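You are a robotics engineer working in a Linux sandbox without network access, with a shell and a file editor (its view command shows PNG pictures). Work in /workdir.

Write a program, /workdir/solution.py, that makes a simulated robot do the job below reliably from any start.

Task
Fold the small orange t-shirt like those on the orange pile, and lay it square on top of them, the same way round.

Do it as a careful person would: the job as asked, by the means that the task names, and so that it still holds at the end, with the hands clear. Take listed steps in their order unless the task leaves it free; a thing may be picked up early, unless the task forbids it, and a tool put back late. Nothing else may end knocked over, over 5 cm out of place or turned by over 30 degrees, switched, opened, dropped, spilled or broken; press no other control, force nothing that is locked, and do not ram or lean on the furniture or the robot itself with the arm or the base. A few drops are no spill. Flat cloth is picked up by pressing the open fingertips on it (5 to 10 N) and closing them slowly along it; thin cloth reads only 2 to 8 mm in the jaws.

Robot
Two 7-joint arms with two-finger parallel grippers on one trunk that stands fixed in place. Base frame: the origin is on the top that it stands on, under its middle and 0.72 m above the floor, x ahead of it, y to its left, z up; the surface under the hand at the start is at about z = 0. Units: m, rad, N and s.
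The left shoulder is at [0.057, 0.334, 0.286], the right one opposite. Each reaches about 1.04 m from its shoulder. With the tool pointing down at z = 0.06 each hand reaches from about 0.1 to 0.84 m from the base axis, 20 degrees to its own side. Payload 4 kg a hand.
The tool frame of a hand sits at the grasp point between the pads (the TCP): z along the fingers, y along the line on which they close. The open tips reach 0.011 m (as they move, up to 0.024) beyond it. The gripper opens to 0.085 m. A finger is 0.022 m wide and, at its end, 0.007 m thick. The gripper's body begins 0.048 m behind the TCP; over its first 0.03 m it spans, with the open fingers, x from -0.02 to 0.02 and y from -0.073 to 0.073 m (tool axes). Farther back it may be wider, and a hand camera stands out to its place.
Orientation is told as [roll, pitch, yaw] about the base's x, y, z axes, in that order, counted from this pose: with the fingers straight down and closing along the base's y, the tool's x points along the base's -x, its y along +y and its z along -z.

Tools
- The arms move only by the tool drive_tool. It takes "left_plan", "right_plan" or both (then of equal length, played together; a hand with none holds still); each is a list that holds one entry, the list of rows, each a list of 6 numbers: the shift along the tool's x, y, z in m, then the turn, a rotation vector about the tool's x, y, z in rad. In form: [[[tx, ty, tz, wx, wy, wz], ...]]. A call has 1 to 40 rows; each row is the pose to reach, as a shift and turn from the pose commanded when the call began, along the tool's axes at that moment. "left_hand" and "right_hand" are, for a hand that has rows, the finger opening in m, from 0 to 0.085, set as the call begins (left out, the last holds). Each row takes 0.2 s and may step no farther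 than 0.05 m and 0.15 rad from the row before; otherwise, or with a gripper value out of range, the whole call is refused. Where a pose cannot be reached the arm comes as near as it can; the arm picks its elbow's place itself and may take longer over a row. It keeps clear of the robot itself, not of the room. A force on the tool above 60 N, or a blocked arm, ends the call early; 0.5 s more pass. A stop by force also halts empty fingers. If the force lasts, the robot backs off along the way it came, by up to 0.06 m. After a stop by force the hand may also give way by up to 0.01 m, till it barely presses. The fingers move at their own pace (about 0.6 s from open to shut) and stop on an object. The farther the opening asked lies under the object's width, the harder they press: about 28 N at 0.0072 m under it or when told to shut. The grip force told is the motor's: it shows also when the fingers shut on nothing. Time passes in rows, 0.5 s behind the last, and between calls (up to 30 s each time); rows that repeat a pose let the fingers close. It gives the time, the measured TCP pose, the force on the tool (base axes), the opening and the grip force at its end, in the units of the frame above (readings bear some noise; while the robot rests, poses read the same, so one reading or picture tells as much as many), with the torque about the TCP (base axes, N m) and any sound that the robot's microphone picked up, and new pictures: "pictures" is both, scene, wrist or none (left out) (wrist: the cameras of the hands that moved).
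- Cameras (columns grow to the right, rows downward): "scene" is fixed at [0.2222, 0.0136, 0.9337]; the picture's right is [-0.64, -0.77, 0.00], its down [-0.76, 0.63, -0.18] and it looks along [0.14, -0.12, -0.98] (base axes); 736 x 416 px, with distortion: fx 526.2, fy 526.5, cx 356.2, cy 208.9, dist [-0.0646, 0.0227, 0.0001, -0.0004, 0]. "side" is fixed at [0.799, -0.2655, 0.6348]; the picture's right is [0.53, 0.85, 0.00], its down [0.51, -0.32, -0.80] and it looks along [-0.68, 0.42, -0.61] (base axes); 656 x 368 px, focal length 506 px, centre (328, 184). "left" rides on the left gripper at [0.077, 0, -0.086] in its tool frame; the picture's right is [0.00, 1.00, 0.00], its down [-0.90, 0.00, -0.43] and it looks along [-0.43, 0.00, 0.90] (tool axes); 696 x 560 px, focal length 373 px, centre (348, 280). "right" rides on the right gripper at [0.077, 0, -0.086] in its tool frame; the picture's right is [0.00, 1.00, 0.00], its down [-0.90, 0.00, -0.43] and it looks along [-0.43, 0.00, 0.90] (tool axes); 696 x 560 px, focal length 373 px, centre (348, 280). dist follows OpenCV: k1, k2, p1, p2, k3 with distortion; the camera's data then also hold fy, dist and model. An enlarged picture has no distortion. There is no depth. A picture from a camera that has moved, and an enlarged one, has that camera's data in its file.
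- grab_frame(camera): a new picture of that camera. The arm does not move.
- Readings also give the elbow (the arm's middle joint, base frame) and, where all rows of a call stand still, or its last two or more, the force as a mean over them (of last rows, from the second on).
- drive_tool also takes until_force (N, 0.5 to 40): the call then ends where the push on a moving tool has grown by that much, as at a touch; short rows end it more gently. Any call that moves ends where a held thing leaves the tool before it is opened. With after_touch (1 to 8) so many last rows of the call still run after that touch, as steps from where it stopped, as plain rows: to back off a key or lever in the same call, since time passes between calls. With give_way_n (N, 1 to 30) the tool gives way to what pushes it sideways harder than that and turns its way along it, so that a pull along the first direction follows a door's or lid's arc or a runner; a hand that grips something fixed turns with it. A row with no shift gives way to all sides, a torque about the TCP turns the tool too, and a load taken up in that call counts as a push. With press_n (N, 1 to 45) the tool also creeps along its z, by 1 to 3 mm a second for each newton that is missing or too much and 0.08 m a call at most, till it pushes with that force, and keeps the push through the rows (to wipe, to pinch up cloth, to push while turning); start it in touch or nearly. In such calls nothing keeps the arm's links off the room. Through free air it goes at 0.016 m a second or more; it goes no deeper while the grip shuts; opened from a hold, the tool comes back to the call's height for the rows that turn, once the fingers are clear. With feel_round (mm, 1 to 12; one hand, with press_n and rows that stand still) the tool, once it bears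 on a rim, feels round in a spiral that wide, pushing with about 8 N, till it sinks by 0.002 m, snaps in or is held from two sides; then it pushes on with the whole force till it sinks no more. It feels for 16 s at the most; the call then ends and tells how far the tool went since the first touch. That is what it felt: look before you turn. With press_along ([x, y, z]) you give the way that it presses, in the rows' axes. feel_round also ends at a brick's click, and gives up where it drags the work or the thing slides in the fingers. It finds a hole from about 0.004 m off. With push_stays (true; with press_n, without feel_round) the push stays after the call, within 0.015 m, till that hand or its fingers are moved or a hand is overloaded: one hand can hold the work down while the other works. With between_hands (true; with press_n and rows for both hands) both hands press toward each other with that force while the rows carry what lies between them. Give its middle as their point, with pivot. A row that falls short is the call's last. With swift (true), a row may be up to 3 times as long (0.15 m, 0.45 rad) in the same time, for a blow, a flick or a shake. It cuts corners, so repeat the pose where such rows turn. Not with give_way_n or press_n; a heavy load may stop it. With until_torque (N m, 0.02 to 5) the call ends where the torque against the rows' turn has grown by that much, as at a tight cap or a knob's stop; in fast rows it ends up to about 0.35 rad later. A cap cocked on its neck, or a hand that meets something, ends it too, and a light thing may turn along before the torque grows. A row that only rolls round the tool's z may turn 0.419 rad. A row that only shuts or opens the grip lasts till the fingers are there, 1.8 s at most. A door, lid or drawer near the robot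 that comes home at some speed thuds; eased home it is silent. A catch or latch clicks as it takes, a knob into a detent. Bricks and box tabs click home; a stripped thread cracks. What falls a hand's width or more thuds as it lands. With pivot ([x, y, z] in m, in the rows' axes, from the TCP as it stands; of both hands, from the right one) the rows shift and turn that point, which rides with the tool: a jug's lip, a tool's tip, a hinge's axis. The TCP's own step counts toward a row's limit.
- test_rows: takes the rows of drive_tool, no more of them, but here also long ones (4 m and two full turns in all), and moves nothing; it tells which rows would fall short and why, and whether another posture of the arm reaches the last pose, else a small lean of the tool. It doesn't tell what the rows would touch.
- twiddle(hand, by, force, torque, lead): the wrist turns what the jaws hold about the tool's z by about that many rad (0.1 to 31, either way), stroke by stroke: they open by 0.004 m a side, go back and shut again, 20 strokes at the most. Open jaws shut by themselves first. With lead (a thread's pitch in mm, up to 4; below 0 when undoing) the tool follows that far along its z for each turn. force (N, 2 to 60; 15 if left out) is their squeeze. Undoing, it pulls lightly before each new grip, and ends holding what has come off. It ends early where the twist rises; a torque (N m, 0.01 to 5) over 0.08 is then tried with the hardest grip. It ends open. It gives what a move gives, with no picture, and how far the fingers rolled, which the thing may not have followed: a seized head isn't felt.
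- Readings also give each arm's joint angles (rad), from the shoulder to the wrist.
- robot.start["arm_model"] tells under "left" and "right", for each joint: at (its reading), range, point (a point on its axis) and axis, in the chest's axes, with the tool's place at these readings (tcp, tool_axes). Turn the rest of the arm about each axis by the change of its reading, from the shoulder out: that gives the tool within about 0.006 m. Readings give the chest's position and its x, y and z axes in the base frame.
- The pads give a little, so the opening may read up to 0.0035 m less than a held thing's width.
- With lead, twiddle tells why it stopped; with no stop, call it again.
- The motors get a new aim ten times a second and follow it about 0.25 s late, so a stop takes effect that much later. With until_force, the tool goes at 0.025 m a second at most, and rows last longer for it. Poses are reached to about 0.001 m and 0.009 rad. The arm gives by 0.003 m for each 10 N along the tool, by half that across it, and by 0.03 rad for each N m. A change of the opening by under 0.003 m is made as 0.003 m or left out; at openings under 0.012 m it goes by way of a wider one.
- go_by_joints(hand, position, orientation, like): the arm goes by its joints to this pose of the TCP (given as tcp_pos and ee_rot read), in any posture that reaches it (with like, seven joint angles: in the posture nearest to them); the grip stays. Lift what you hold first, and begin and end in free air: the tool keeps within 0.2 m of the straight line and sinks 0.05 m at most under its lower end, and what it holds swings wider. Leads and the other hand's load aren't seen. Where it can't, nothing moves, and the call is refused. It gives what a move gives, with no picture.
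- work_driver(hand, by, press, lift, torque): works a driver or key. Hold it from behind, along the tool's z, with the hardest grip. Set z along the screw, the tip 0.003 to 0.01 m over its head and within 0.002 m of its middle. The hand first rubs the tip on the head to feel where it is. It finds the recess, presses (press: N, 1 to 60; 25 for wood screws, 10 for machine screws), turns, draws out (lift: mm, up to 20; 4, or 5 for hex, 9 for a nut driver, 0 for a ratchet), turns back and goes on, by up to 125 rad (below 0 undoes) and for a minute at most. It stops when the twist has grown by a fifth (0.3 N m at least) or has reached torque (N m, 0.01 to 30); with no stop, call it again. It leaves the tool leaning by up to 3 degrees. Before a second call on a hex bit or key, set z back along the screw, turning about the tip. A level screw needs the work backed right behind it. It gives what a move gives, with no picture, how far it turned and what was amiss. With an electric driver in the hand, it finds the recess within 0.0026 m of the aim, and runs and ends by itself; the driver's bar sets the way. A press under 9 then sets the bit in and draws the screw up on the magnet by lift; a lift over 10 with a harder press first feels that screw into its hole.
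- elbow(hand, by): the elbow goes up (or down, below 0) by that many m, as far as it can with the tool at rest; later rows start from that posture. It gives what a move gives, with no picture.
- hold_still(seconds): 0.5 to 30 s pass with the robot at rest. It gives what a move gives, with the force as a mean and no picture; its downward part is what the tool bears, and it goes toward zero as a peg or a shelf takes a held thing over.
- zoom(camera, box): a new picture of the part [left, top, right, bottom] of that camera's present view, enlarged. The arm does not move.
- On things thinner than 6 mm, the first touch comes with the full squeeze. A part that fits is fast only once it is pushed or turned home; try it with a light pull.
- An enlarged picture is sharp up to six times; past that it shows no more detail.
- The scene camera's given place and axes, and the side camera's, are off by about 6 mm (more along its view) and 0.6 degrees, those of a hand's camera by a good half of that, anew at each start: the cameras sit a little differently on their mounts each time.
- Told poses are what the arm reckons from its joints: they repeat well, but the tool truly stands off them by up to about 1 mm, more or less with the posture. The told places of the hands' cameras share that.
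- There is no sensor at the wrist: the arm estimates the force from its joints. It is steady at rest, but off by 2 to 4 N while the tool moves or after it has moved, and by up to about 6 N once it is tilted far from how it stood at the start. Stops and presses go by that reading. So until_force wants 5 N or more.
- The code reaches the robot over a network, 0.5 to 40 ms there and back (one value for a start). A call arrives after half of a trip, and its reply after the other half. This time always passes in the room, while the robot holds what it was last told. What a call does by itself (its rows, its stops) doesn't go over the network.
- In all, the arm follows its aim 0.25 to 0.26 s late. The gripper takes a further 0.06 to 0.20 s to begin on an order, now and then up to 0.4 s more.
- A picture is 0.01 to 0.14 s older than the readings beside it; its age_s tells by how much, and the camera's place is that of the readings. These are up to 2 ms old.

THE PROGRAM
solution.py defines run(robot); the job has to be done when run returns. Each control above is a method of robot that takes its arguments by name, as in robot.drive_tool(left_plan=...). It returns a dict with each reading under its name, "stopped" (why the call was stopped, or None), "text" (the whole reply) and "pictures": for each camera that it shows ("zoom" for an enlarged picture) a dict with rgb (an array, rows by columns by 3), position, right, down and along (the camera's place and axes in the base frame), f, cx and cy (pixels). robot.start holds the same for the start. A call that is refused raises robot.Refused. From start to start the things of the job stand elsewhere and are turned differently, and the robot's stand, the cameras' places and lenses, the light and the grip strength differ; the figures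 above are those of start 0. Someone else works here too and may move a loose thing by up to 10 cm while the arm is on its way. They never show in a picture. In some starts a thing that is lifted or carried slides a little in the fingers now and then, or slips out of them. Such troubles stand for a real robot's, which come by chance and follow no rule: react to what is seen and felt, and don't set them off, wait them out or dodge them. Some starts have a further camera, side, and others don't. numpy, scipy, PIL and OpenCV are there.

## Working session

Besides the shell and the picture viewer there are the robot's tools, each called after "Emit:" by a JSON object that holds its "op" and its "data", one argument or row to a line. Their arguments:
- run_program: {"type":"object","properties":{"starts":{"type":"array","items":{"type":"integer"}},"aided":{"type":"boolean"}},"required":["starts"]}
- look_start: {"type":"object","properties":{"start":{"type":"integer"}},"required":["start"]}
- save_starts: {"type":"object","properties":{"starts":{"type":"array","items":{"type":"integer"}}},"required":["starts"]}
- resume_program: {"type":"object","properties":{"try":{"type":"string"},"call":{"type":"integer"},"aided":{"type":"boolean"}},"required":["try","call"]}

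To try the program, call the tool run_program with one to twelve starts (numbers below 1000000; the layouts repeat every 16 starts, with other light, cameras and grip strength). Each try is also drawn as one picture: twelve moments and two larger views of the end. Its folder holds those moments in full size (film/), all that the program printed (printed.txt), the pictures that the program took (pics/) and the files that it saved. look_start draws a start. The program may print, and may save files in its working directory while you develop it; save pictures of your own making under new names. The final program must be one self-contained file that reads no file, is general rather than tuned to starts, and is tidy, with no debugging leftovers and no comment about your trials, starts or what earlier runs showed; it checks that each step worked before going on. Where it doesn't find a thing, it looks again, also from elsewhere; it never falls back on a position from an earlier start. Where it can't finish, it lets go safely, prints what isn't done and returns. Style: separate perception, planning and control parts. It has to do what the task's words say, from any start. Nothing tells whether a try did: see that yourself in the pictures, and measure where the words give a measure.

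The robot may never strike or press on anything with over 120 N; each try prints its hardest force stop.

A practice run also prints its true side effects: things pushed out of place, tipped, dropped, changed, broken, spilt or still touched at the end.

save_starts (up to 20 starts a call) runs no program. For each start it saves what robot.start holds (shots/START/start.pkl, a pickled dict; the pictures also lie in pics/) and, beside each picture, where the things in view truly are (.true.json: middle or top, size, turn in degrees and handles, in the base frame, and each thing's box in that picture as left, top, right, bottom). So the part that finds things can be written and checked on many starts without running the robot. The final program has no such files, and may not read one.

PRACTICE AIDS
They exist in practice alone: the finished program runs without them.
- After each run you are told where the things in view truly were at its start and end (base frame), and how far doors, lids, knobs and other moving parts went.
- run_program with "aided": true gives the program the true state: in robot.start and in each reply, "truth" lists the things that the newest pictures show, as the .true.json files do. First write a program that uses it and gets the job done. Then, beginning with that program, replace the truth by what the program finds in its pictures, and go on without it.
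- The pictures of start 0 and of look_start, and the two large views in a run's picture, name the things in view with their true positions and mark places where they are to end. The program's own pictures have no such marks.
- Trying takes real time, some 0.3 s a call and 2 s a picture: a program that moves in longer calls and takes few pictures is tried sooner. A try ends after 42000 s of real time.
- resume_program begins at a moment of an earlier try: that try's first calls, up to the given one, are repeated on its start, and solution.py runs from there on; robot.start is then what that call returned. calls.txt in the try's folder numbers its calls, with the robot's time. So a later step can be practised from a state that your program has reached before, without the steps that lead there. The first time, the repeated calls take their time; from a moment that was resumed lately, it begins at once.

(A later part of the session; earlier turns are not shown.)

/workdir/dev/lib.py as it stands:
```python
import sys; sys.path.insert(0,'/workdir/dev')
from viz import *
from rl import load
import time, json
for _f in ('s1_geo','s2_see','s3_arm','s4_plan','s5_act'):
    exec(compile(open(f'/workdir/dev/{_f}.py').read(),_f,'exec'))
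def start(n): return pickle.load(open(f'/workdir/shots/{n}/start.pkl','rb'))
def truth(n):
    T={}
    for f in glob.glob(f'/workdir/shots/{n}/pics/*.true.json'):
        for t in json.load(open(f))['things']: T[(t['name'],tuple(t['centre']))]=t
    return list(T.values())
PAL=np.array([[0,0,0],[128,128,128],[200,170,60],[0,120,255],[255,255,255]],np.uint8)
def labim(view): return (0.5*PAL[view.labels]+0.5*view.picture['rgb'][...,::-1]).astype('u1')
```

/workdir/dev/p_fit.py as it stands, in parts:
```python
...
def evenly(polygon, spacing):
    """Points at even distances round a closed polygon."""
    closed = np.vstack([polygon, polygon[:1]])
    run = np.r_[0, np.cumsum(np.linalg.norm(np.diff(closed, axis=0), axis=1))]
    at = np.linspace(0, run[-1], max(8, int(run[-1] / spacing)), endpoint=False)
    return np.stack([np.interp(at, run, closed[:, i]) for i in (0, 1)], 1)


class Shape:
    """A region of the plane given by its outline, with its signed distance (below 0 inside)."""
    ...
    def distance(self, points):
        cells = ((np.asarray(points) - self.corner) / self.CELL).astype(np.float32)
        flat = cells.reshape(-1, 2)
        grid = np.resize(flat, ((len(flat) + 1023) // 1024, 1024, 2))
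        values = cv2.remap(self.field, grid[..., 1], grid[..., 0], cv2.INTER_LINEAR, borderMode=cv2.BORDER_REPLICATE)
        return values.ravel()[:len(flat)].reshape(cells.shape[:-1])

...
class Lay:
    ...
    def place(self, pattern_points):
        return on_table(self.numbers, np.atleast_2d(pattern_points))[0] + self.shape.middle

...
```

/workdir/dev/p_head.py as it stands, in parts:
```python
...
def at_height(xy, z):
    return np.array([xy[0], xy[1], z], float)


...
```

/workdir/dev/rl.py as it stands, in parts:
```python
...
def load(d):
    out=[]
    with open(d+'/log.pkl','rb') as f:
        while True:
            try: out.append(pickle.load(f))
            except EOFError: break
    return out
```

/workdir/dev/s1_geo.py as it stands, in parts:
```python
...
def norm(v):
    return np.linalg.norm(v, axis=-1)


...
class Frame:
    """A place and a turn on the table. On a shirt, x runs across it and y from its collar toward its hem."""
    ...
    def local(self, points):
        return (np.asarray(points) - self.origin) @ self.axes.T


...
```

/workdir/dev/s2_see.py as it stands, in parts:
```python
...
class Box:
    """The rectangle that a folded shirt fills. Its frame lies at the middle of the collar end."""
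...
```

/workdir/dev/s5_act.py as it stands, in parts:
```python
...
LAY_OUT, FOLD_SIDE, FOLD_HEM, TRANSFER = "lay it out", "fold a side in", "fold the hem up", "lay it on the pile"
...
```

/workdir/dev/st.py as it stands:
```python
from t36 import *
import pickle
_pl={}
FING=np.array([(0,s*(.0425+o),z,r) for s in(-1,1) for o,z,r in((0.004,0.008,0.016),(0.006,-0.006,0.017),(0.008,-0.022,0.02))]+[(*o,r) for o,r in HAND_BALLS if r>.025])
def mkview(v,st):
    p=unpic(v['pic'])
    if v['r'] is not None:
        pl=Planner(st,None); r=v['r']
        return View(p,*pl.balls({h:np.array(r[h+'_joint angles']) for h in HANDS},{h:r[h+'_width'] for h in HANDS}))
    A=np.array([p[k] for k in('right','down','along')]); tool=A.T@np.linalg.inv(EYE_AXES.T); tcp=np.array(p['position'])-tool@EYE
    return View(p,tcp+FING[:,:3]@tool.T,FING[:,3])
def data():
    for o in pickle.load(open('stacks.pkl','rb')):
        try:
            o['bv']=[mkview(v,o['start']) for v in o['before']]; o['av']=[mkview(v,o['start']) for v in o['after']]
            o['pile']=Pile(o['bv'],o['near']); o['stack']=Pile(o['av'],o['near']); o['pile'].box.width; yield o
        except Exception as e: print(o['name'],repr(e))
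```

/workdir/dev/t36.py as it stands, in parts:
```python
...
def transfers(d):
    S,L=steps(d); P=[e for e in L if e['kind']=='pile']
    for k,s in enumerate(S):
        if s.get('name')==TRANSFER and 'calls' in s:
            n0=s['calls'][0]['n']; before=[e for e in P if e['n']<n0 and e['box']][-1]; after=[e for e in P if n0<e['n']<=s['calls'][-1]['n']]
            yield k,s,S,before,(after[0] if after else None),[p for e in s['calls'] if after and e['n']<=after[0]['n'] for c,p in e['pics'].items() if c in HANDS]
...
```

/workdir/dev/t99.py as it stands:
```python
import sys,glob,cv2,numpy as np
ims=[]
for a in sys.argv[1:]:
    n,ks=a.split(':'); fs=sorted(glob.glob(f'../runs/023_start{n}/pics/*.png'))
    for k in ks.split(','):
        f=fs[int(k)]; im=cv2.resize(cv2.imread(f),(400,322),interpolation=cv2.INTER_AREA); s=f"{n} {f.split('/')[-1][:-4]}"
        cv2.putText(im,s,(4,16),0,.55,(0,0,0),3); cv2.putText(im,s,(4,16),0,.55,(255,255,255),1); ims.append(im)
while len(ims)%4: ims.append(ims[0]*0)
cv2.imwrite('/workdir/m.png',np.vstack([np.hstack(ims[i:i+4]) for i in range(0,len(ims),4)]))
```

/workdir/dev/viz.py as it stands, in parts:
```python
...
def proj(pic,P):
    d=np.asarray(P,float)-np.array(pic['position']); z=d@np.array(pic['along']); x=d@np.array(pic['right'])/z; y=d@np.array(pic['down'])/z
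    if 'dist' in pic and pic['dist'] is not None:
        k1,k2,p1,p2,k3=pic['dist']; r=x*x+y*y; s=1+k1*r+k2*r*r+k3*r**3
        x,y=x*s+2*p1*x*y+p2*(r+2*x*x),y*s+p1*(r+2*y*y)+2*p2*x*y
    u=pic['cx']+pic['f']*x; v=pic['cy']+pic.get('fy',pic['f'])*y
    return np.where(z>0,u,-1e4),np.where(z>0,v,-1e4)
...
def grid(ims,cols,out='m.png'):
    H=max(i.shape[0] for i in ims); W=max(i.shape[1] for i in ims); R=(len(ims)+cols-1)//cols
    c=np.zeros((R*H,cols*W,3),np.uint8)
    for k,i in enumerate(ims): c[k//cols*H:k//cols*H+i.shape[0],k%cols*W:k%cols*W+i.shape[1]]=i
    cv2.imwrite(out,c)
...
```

View /workdir/m.png

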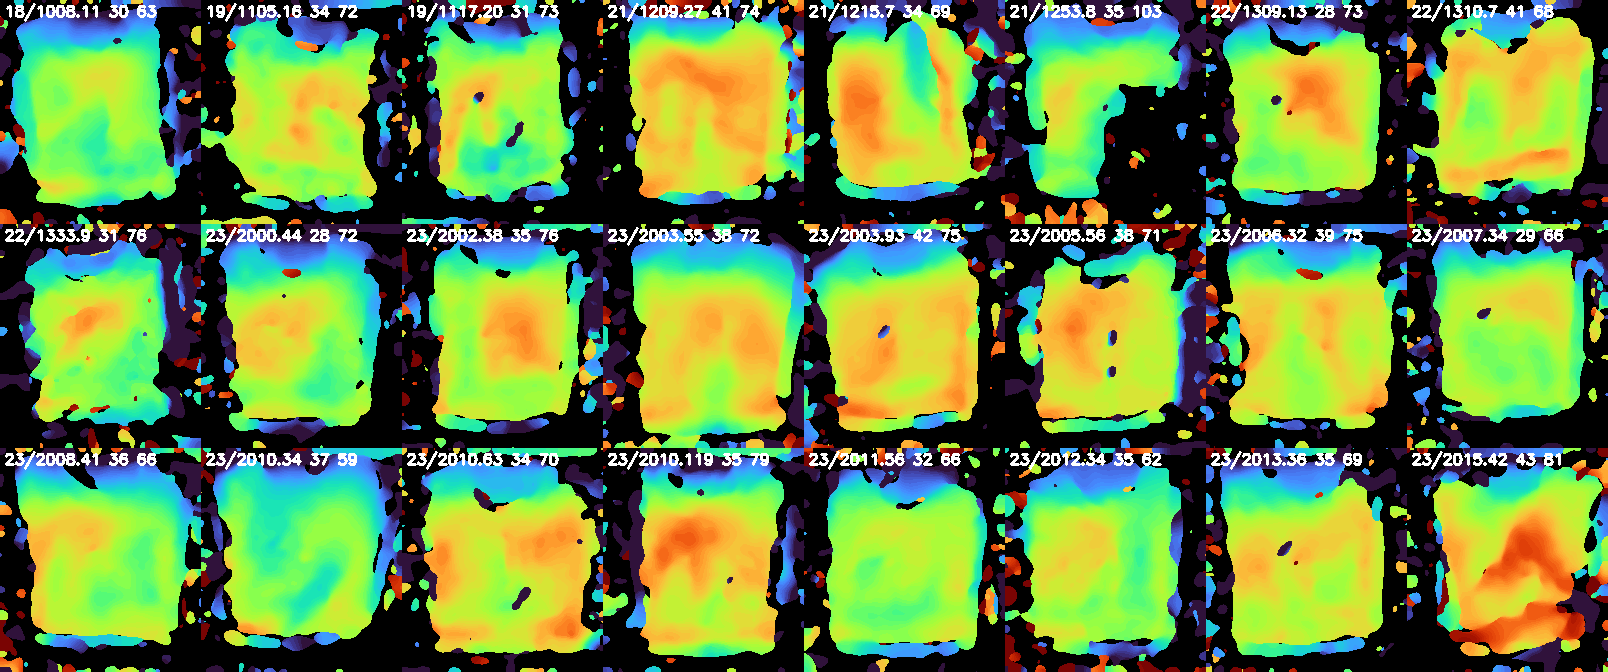

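```bash
cd /workdir/dev; export OMP_NUM_THREADS=1 OPENBLAS_NUM_THREADS=1
cat > t105.py <<'E'
from st import *
R=pickle.load(open('/tmp/stk.pkl','rb')); out=[]
def warp(p,im,pts,z):
    u,v=proj(p,at_height(pts,z)); return cv2.remap(im,u.astype('f4'),v.astype('f4'),cv2.INTER_LINEAR)
bl=lambda a,s:cv2.GaussianBlur(a,(0,0),s)
def grain(p):
    g=np.log(p['rgb'].astype('f4').sum(2)+10); g=bl(g,.8)-bl(g,3); return g/np.sqrt(bl(g*g,3.5)+1e-6)
for r in R:
    F=Frame(*r['box'][:2]); S=Shape(r['outl'][1]); top=Box(S,F.angle); res=.001
    xs,ys=np.arange(-top.width/2+.025,top.width/2-.025,res),np.arange(.07,top.length-.025,res)
    pts=top.frame.place(np.stack(np.meshgrid(xs,ys),-1)); levels=r['top'][1]+np.arange(-.03,.03,.001)
    G=[grain(p) for p in r['pics']]
    C=np.array([bl(warp(r['pics'][0],G[0],pts,z)*warp(r['pics'][1],G[1],pts,z),6) for z in levels])
    h=levels[C.argmax(0)]; c=C.max(0); hm=ndimage.median_filter(h[::3,::3],5)
    rng=ndimage.maximum_filter(hm,7)-ndimage.minimum_filter(hm,7)
    e=F.local(evenly(S.outline,.002)); y0=np.percentile(e[:,1],8); mid=(e[:,1]>y0+.025)&(e[:,1]<e[:,1].max()-.025)
    so=[np.ptp(np.percentile(np.abs(e[mid&(s*e[:,0]>0),0]),[20,100])) for s in(-1,1)]
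    e=top.frame.local(evenly(S.outline,.002)); mid=(e[:,1]>.04)&(e[:,1]<top.length-.02)
    so2=[np.ptp(np.percentile(np.abs(e[mid&(s*e[:,0]>0),0]),[15,100])) for s in(-1,1)]
    out.append((np.percentile(rng,95),r['name'].ljust(13)+' rng90 %2.0f rng95 %2.0f rng99 %2.0f ptp %2.0f std %.1f conf %.2f %.2f | so %2.0f pile-frame %2.0f own %2.0f'%(*(1000*np.percentile(rng,[90,95,99])),1000*np.ptp(np.percentile(hm,[2,98])),1000*hm.std(),np.median(c),np.mean(c<.3),1000*top.sticks_out,1000*max(so),1000*max(so2))))
for _,s in sorted(out): print(s)
E
time python t105.py
```

```text
019/1116.17   rng90  5 rng95  6 rng99  7 ptp 11 std 2.9 conf 0.70 0.00 | so 12 pile-frame 14 own 13
021/1210.7    rng90  6 rng95  6 rng99  7 ptp 10 std 2.7 conf 0.65 0.00 | so  5 pile-frame  9 own  6
023/2011.56   rng90  5 rng95  6 rng99  6 ptp  9 std 2.8 conf 0.74 0.00 | so  6 pile-frame 10 own 10
018/1008.11   rng90  6 rng95  7 rng99  8 ptp 13 std 3.6 conf 0.72 0.00 | so 12 pile-frame 17 own 14
019/1106.14   rng90  6 rng95  7 rng99  8 ptp 11 std 2.7 conf 0.65 0.00 | so  6 pile-frame  7 own  5
019/1118.10   rng90  6 rng95  7 rng99  7 ptp 15 std 4.0 conf 0.70 0.00 | so  4 pile-frame  7 own  4
021/1237.18   rng90  6 rng95  7 rng99  9 ptp 13 std 3.4 conf 0.71 0.00 | so  9 pile-frame 18 own 11
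022/1298.34   rng90  6 rng95  7 rng99  8 ptp 13 std 3.8 conf 0.58 0.02 | so  5 pile-frame  9 own  6
022/1302.8    rng90  6 rng95  7 rng99  8 ptp 16 std 4.4 conf 0.67 0.00 | so 11 pile-frame 12 own 17
022/1308.11   rng90  7 rng95  7 rng99  8 ptp 18 std 4.8 conf 0.63 0.00 | so  5 pile-frame  6 own  5
023/2003.55   rng90  6 rng95  7 rng99  9 ptp 13 std 3.4 conf 0.73 0.00 | so  8 pile-frame 13 own 13
023/2008.41   rng90  6 rng95  7 rng99  8 ptp 14 std 4.3 conf 0.74 0.00 | so 10 pile-frame 13 own 13
023/2013.36   rng90  6 rng95  8 rng99 36 ptp 11 std 3.5 conf 0.66 0.00 | so  7 pile-frame  9 own  8
018/1026.7    rng90  7 rng95  8 rng99  8 ptp 11 std 3.0 conf 0.69 0.00 | so  4 pile-frame  6 own  9
019/1110.16   rng90  7 rng95  8 rng99  8 ptp 12 std 3.0 conf 0.70 0.00 | so  7 pile-frame 12 own  8
021/1203.9    rng90  8 rng95  8 rng99 10 ptp 15 std 4.8 conf 0.60 0.00 | so  5 pile-frame  7 own  7
021/1209.27   rng90  7 rng95  8 rng99  9 ptp 12 std 3.1 conf 0.66 0.00 | so  5 pile-frame  9 own  9
021/1211.17   rng90  7 rng95  8 rng99 10 ptp 17 std 5.2 conf 0.68 0.00 | so  5 pile-frame  6 own  6
022/1301.9    rng90  7 rng95  8 rng99  9 ptp 18 std 4.4 conf 0.66 0.00 | so  6 pile-frame  6 own  7
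022/1304.9    rng90  6 rng95  8 rng99 24 ptp 11 std 2.8 conf 0.70 0.00 | so  8 pile-frame  9 own 11
023/2006.32   rng90  7 rng95  8 rng99  9 ptp 12 std 3.5 conf 0.70 0.00 | so  7 pile-frame  6 own  7
023/2010.119  rng90  7 rng95  8 rng99 10 ptp 18 std 4.8 conf 0.65 0.00 | so  4 pile-frame  6 own  7
023/2010.63   rng90  7 rng95  8 rng99 10 ptp 15 std 4.1 conf 0.62 0.00 | so 10 pile-frame 12 own 12
023/2012.34   rng90  7 rng95  8 rng99  9 ptp 14 std 4.4 conf 0.68 0.00 | so  5 pile-frame  6 own  8
018/1003.9    rng90  8 rng95  9 rng99 11 ptp 19 std 5.0 conf 0.62 0.00 | so 14 pile-frame 15 own 16
018/1017.10   rng90  8 rng95  9 rng99 12 ptp 19 std 5.7 conf 0.66 0.00 | so 10 pile-frame 13 own 13
019/1108.11   rng90  7 rng95  9 rng99 31 ptp 13 std 3.6 conf 0.65 0.00 | so  8 pile-frame 11 own 12
019/1119.15   rng90  7 rng95  9 rng99 11 ptp 17 std 3.9 conf 0.70 0.00 | so  6 pile-frame 10 own 14
021/1209.8    rng90  8 rng95  9 rng99 10 ptp 26 std 7.2 conf 0.63 0.00 | so 16 pile-frame 14 own 16
021/1231.7    rng90  8 rng95  9 rng99 11 ptp 23 std 6.6 conf 0.70 0.00 | so  5 pile-frame 10 own  9
022/1297.9    rng90  8 rng95  9 rng99 12 ptp 17 std 5.0 conf 0.66 0.00 | so  4 pile-frame  4 own  4
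022/1309.13   rng90  8 rng95  9 rng99 16 ptp 19 std 6.1 conf 0.66 0.00 | so  5 pile-frame  8 own 10
023/2000.44   rng90  8 rng95  9 rng99 10 ptp 17 std 5.3 conf 0.54 0.01 | so  7 pile-frame  8 own  9
023/2003.93   rng90  7 rng95  9 rng99 33 ptp 11 std 3.1 conf 0.73 0.00 | so  9 pile-frame 16 own 15
023/2002.38   rng90  9 rng95  9 rng99 12 ptp 16 std 5.6 conf 0.68 0.00 | so  8 pile-frame  9 own 10
018/1005.8    rng90  9 rng95  9 rng99 11 ptp 20 std 5.4 conf 0.58 0.00 | so  8 pile-frame  9 own 10
021/1215.21   rng90  9 rng95 10 rng99 12 ptp 18 std 4.7 conf 0.70 0.00 | so  9 pile-frame 11 own 12
023/2010.34   rng90  7 rng95 10 rng99 13 ptp 14 std 3.6 conf 0.70 0.00 | so 14 pile-frame 25 own 31
018/1015.7    rng90  9 rng95 10 rng99 11 ptp 18 std 4.6 conf 0.56 0.01 | so  9 pile-frame 10 own 11
018/1018.7    rng90  8 rng95 10 rng99 15 ptp 19 std 5.3 conf 0.69 0.00 | so 13 pile-frame 15 own 14
018/1022.14   rng90  8 rng95 10 rng99 13 ptp 19 std 5.6 conf 0.57 0.00 | so  6 pile-frame  9 own  8
018/1023.7    rng90  9 rng95 10 rng99 12 ptp 16 std 4.1 conf 0.58 0.00 | so 15 pile-frame 21 own 21
019/1105.16   rng90  9 rng95 10 rng99 30 ptp 13 std 4.2 conf 0.48 0.03 | so  3 pile-frame  5 own  5
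019/1112.15   rng90  9 rng95 10 rng99 12 ptp 15 std 3.9 conf 0.55 0.00 | so  5 pile-frame  6 own  7
022/1333.9    rng90  9 rng95 10 rng99 11 ptp 20 std 5.5 conf 0.54 0.03 | so  4 pile-frame  7 own  3
021/1104.12   rng90 10 rng95 11 rng99 28 ptp 20 std 6.0 conf 0.54 0.00 | so  7 pile-frame 12 own 11
021/1207.15   rng90 10 rng95 11 rng99 13 ptp 22 std 6.9 conf 0.59 0.00 | so  6 pile-frame  7 own 10
022/1305.8    rng90 10 rng95 11 rng99 13 ptp 22 std 6.3 conf 0.54 0.03 | so  9 pile-frame 14 own 12
022/1310.7    rng90  9 rng95 11 rng99 14 ptp 16 std 4.4 conf 0.63 0.00 | so  8 pile-frame 13 own 13
018/1011.18   rng90 11 rng95 13 rng99 29 ptp 16 std 4.4 conf 0.54 0.04 | so  4 pile-frame  6 own  6
021/1215.7    rng90 10 rng95 13 rng99 27 ptp 24 std 6.4 conf 0.69 0.00 | so 15 pile-frame 14 own 17
023/2015.42   rng90 14 rng95 16 rng99 26 ptp 18 std 5.6 conf 0.66 0.02 | so  5 pile-frame  7 own  9
019/1117.20   rng90 12 rng95 17 rng99 33 ptp 23 std 6.2 conf 0.57 0.00 | so  5 pile-frame  5 own  4
022/1317.8    rng90  8 rng95 21 rng99 27 ptp 13 std 3.6 conf 0.61 0.01 | so  5 pile-frame  5 own  5
023/2007.34   rng90  6 rng95 22 rng99 35 ptp 13 std 4.3 conf 0.73 0.00 | so  4 pile-frame  5 own  6
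023/2005.56   rng90  7 rng95 26 rng99 28 ptp 13 std 4.1 conf 0.62 0.00 | so 10 pile-frame 18 own 11
022/1300.10   rng90  8 rng95 28 rng99 47 ptp 15 std 4.9 conf 0.62 0.00 | so  8 pile-frame 12 own 11
019/1117.10   rng90 23 rng95 33 rng99 35 ptp 19 std 5.0 conf 0.47 0.05 | so 15 pile-frame 18 own 17
021/1253.8    rng90 54 rng95 54 rng99 58 ptp 53 std 17.7 conf 0.22 0.66 | so  4 pile-frame  8 own  4
real	0m9.687s
user	0m8.928s
sys	0m0.827s
```

```bash
cd /workdir/dev; export OMP_NUM_THREADS=1 OPENBLAS_NUM_THREADS=1
cat > t106.py <<'E'
"""strip and packet before the transfer against the stack"""
from st import *
import json
R={r['name']:r for r in pickle.load(open('/tmp/stk.pkl','rb'))}
def widths(S,F,at):
    xs=np.arange(-.16,.16,.001); ins=S.distance(F.place(np.stack(np.meshgrid(xs,at),-1)))<0
    return np.where(ins.any(1),xs[ins.argmax(1)],np.nan),np.where(ins.any(1),xs[::-1][ins[:,::-1].argmax(1)],np.nan)
A=[]
for d in sorted(glob.glob('../runs/02[12]_start*')):
    b,n=d.split('/')[-1].split('_start')
    for k,s,S,before,after,pics in transfers(d):
        r=R.get(f'{b}/{n}.{k}')
        if not r: continue
        h=[x for x in S[:k] if x.get('name')==FOLD_HEM][-1]; lay=[x.get('short') for x in S[:k] if x.get('name')==LAY_OUT][-1]
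        st=Shape(h['outline']); pk=Shape(s['outline']); sk=Shape(r['outl'][1]); at=[.055,.09,.13,.19]
        a=np.diff(widths(st,Box(st,h['angle']).frame,at+[.3,.39]),axis=0)[0]; p=np.diff(widths(pk,Box(pk,s['angle']).frame,at),axis=0)[0]; q=np.diff(widths(sk,Box(sk,r['box'][1]).frame,at),axis=0)[0]
        A.append(np.r_[a,p,q]); print(r['name'].ljust(13),lay.ljust(6),'strip',(1000*a).round(),'packet',(1000*p).round(),'stack',(1000*q).round(),'gain',(1000*(q-a[:4])).round())
A=1000*np.array(A); print(A.mean(0).round(),A.std(0).round(1)); print(np.corrcoef(A[:,0],A[:,10])[0,1],(A[:,10]-A[:,0]).std())
E
python t106.py; python t99.py 2010:26,29,35,34 2010:55,58,64,63 2003:47,50,56,55 2008:33,36,42,41
```

```text
021/1104.12   collar strip [168. 169. 167. 164. 160. 153.] packet [170. 171. 171. 171.] stack [184. 181. 178. 170.] gain [16. 12. 11.  6.]
021/1203.9    collar strip [169. 173. 172. 173. 170. 164.] packet [169. 173. 176. 172.] stack [180. 181. 177. 171.] gain [11.  8.  5. -2.]
021/1207.15   collar strip [181. 184. 179. 178. 174. 161.] packet [185. 187. 187. 182.] stack [193. 191. 187. 178.] gain [12.  7.  8.  0.]
021/1209.8    hem    strip [194. 209. 197. 191. 180. 167.] packet [198. 213. 203. 201.] stack [212. 218. 206. 198.] gain [18.  9.  9.  7.]
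021/1209.27   collar strip [171. 176. 177. 179. 178. 172.] packet [172. 176. 181. 186.] stack [191. 188. 185. 179.] gain [20. 12.  8.  0.]
021/1210.7    collar strip [177. 176. 175. 174. 172. 167.] packet [179. 179. 180. 178.] stack [182. 181. 177. 172.] gain [ 5.  5.  2. -2.]
021/1211.17   hem    strip [176. 176. 172. 170. 162. 155.] packet [178. 181. 177. 176.] stack [171. 175. 176. 166.] gain [-5. -1.  4. -4.]
021/1215.7    hem    strip [172. 167. 158. 170. 172. 164.] packet [168. 168. 172. 174.] stack [178. 177. 166. 166.] gain [ 6. 10.  8. -4.]
021/1215.21   hem    strip [176. 182. 177. 176. 166. 155.] packet [177. 185. 182. 183.] stack [198. 196. 190. 180.] gain [22. 14. 13.  4.]
021/1231.7    collar strip [157. 166. 167. 172. 170. 157.] packet [165. 173. 176. 181.] stack [193. 191. 189. 178.] gain [36. 25. 22.  6.]
021/1237.18   collar strip [185. 184. 180. 180. 177. 165.] packet [195. 193. 188. 190.] stack [200. 198. 189. 181.] gain [15. 14.  9.  1.]
021/1253.8    collar strip [185. 186. 182. 179. 174. 167.] packet [187. 186. 188. 194.] stack [170. 169. 162. 163.] gain [-15. -17. -20. -16.]
022/1297.9    collar strip [164. 169. 167. 168. 162. 156.] packet [167. 171. 171. 175.] stack [176. 177. 177. 174.] gain [12.  8. 10.  6.]
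022/1298.34   collar strip [173. 176. 173. 175. 167. 151.] packet [177. 183. 181. 183.] stack [183. 181. 176. 172.] gain [10.  5.  3. -3.]
022/1300.10   hem    strip [176. 173. 173. 169. 166. 148.] packet [177. 177. 175. 176.] stack [185. 180. 173. 166.] gain [ 9.  7.  0. -3.]
022/1301.9    collar strip [180. 182. 189. 176. 176. 162.] packet [180. 180. 180. 183.] stack [172. 178. 180. 178.] gain [-8. -4. -9.  2.]
022/1302.8    hem    strip [189. 185. 173. 169. 164. 158.] packet [190. 187. 181. 177.] stack [191. 189. 180. 169.] gain [2. 4. 7. 0.]
022/1304.9    hem    strip [192. 191. 185. 184. 176. 168.] packet [195. 193. 190. 192.] stack [194. 191. 184. 177.] gain [ 2.  0. -1. -7.]
022/1305.8    hem    strip [181. 180. 174. 171. 167. 158.] packet [180. 182. 181. 182.] stack [194. 191. 182. 171.] gain [13. 11.  8.  0.]
022/1308.11   collar strip [189. 186. 178. 178. 176. 161.] packet [190. 188. 181. 191.] stack [186. 187. 183. 182.] gain [-3.  1.  5.  4.]
022/1309.13   collar strip [176. 176. 174. 173. 168. 157.] packet [176. 178. 176. 174.] stack [180. 176. 170. 168.] gain [ 4.  0. -4. -5.]
022/1310.7    collar strip [180. 183. 181. 178. 173. 167.] packet [181. 183. 183. 185.] stack [193. 187. 181. 180.] gain [13.  4.  0.  2.]
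022/1317.8    hem    strip [179. 179. 177. 175. 164. 149.] packet [181. 181. 177. 175.] stack [179. 180. 177. 172.] gain [ 0.  1.  0. -3.]
022/1333.9    collar strip [167. 168. 166. 166. 159. 152.] packet [164. 167. 166. 170.] stack [164. 164. 164. 160.] gain [-3. -4. -2. -6.]
[177. 179. 176. 175. 170. 160. 179. 181. 180. 181. 185. 184. 180. 174.] [ 8.8  9.2  7.9  5.9  5.9  6.5  9.5  9.6  7.5  7.8 10.8 10.6  9.2  7.8]
0.41163934493652155 10.78965553975969
```

View /workdir/m.png

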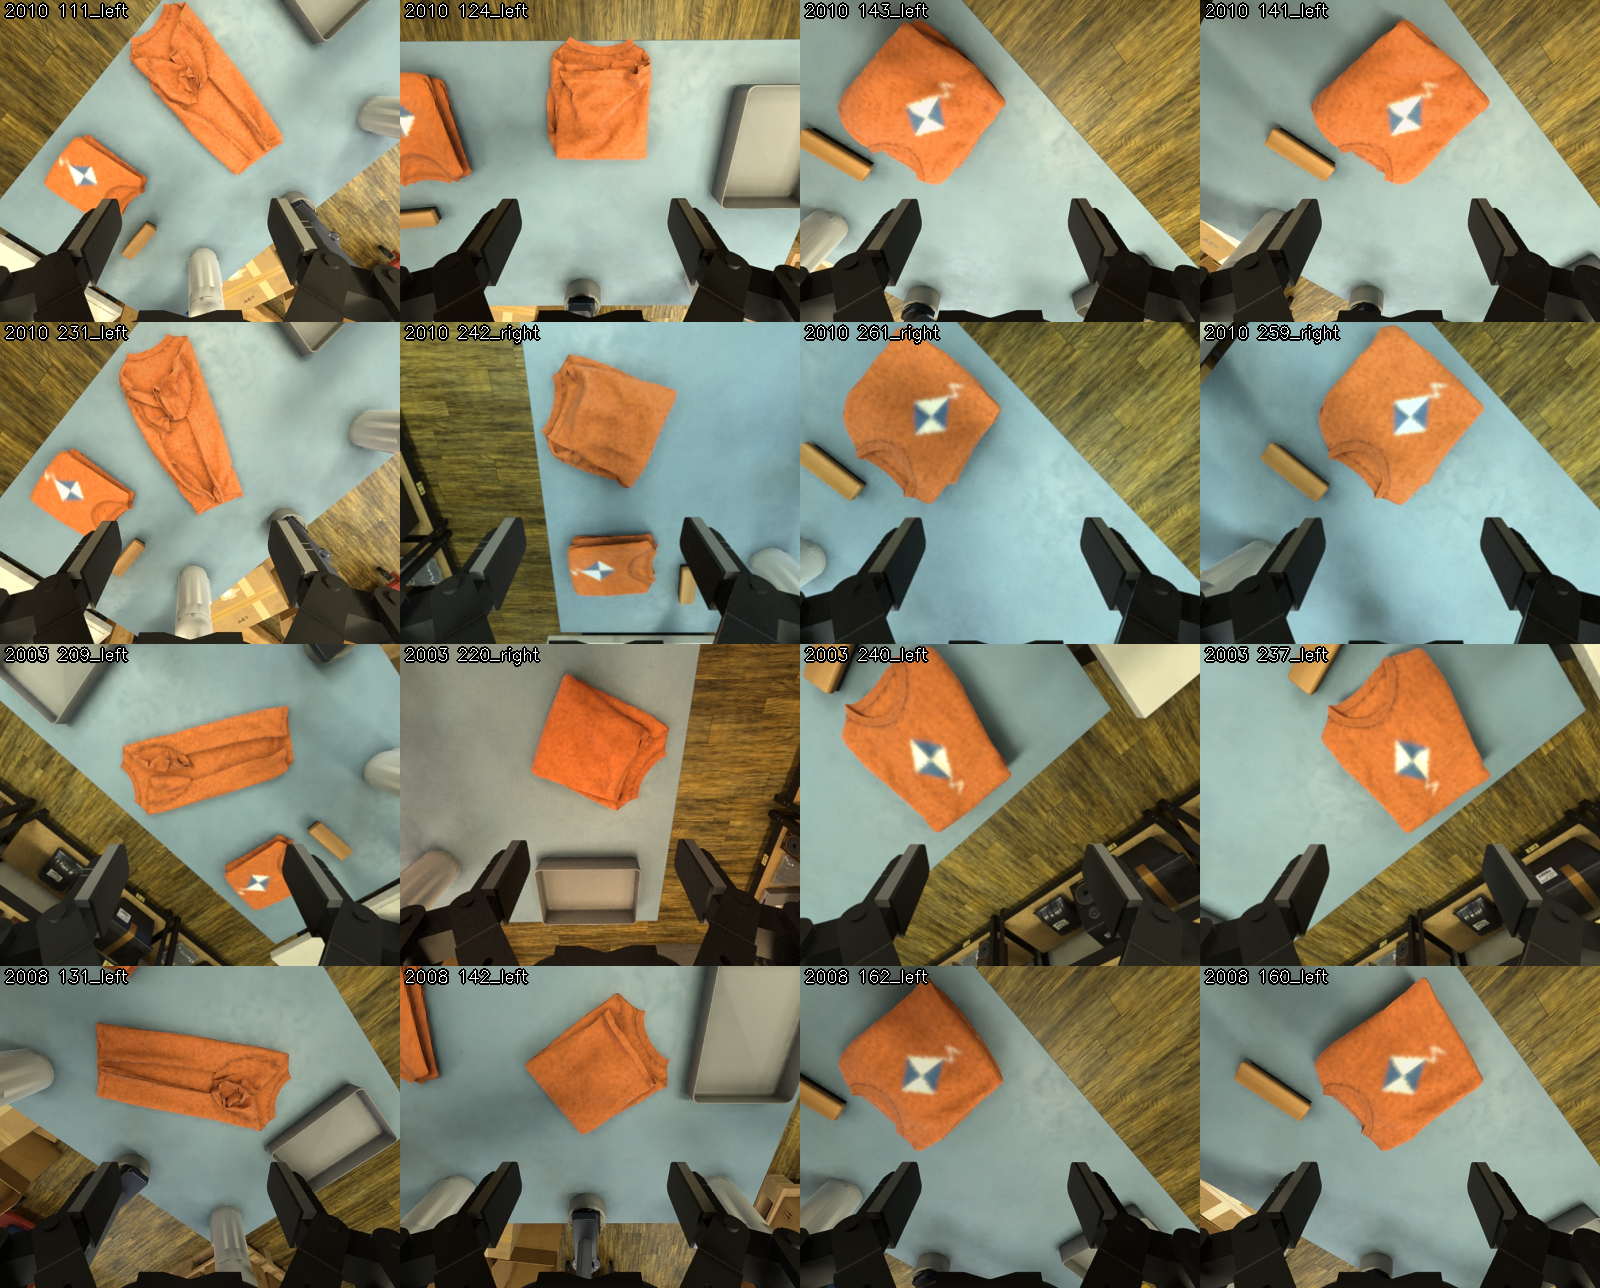

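```bash
cd /workdir/dev; export OMP_NUM_THREADS=1 OPENBLAS_NUM_THREADS=1
cat > t107.py <<'E'
from st import *
R={r['name']:r for r in pickle.load(open('/tmp/stk.pkl','rb'))}; ims=[]
for n in('021/1253.8','019/1117.10'):
    r=R[n]
    for p,l in zip(r['pics'],r['labels']): ims.append(cv2.resize((0.25*PAL[l]+0.75*p['rgb'][...,::-1]).astype('u1'),(400,322),interpolation=cv2.INTER_AREA))
grid(ims,4,'/workdir/m.png')
E
python t107.py
```

```text
(no output)
```

View /workdir/m.png

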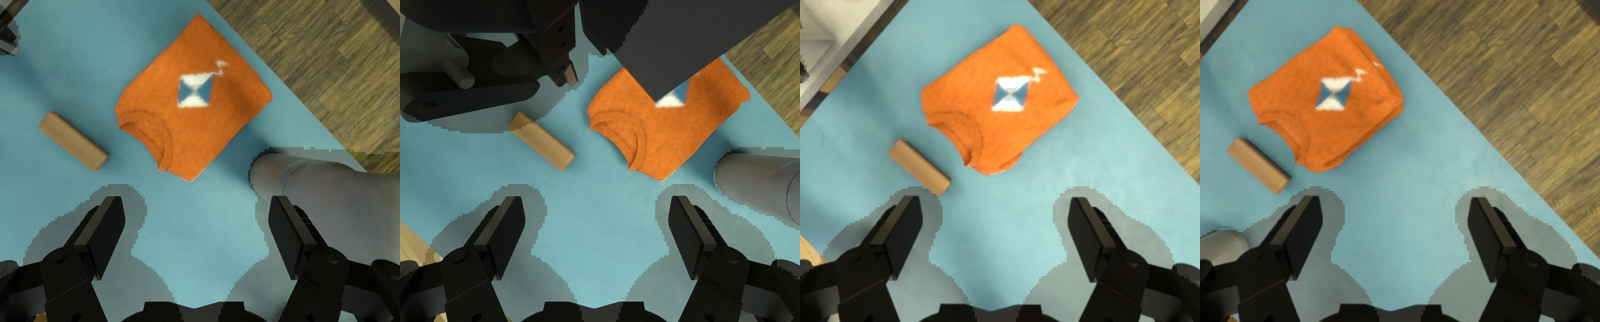

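```bash
cd /workdir/dev; export OMP_NUM_THREADS=1 OPENBLAS_NUM_THREADS=1
cat > t108.py <<'E'
"""survey pictures of a final-build run, from above"""
from show import *
n=sys.argv[1]; fs=sorted(glob.glob(f'../runs/{n}/pics/*.png')); ims=[]
for i,f in enumerate(fs):
    j=json.load(open(f[:-4]+'.json'))
    if f.endswith(('scene.png','side.png')) or j['position'][2]<.36 or (i and fs[i-1][-8:]==f[-8:] and norm(np.subtract(json.load(open(fs[i-1][:-4]+'.json'))['along'],j['along']))<.02): continue
    j['rgb']=cv2.imread(f)[...,::-1]; ims.append(top(j,None,np.array(eval(sys.argv[2])),(.62,.8),.0036,label=f.split('/')[-1][:-4]))
grid(ims[:49],7,'/workdir/m.png'); print(len(ims))
E
python t108.py 023_start2010 '(.32,.02)'
```

```text
50
```

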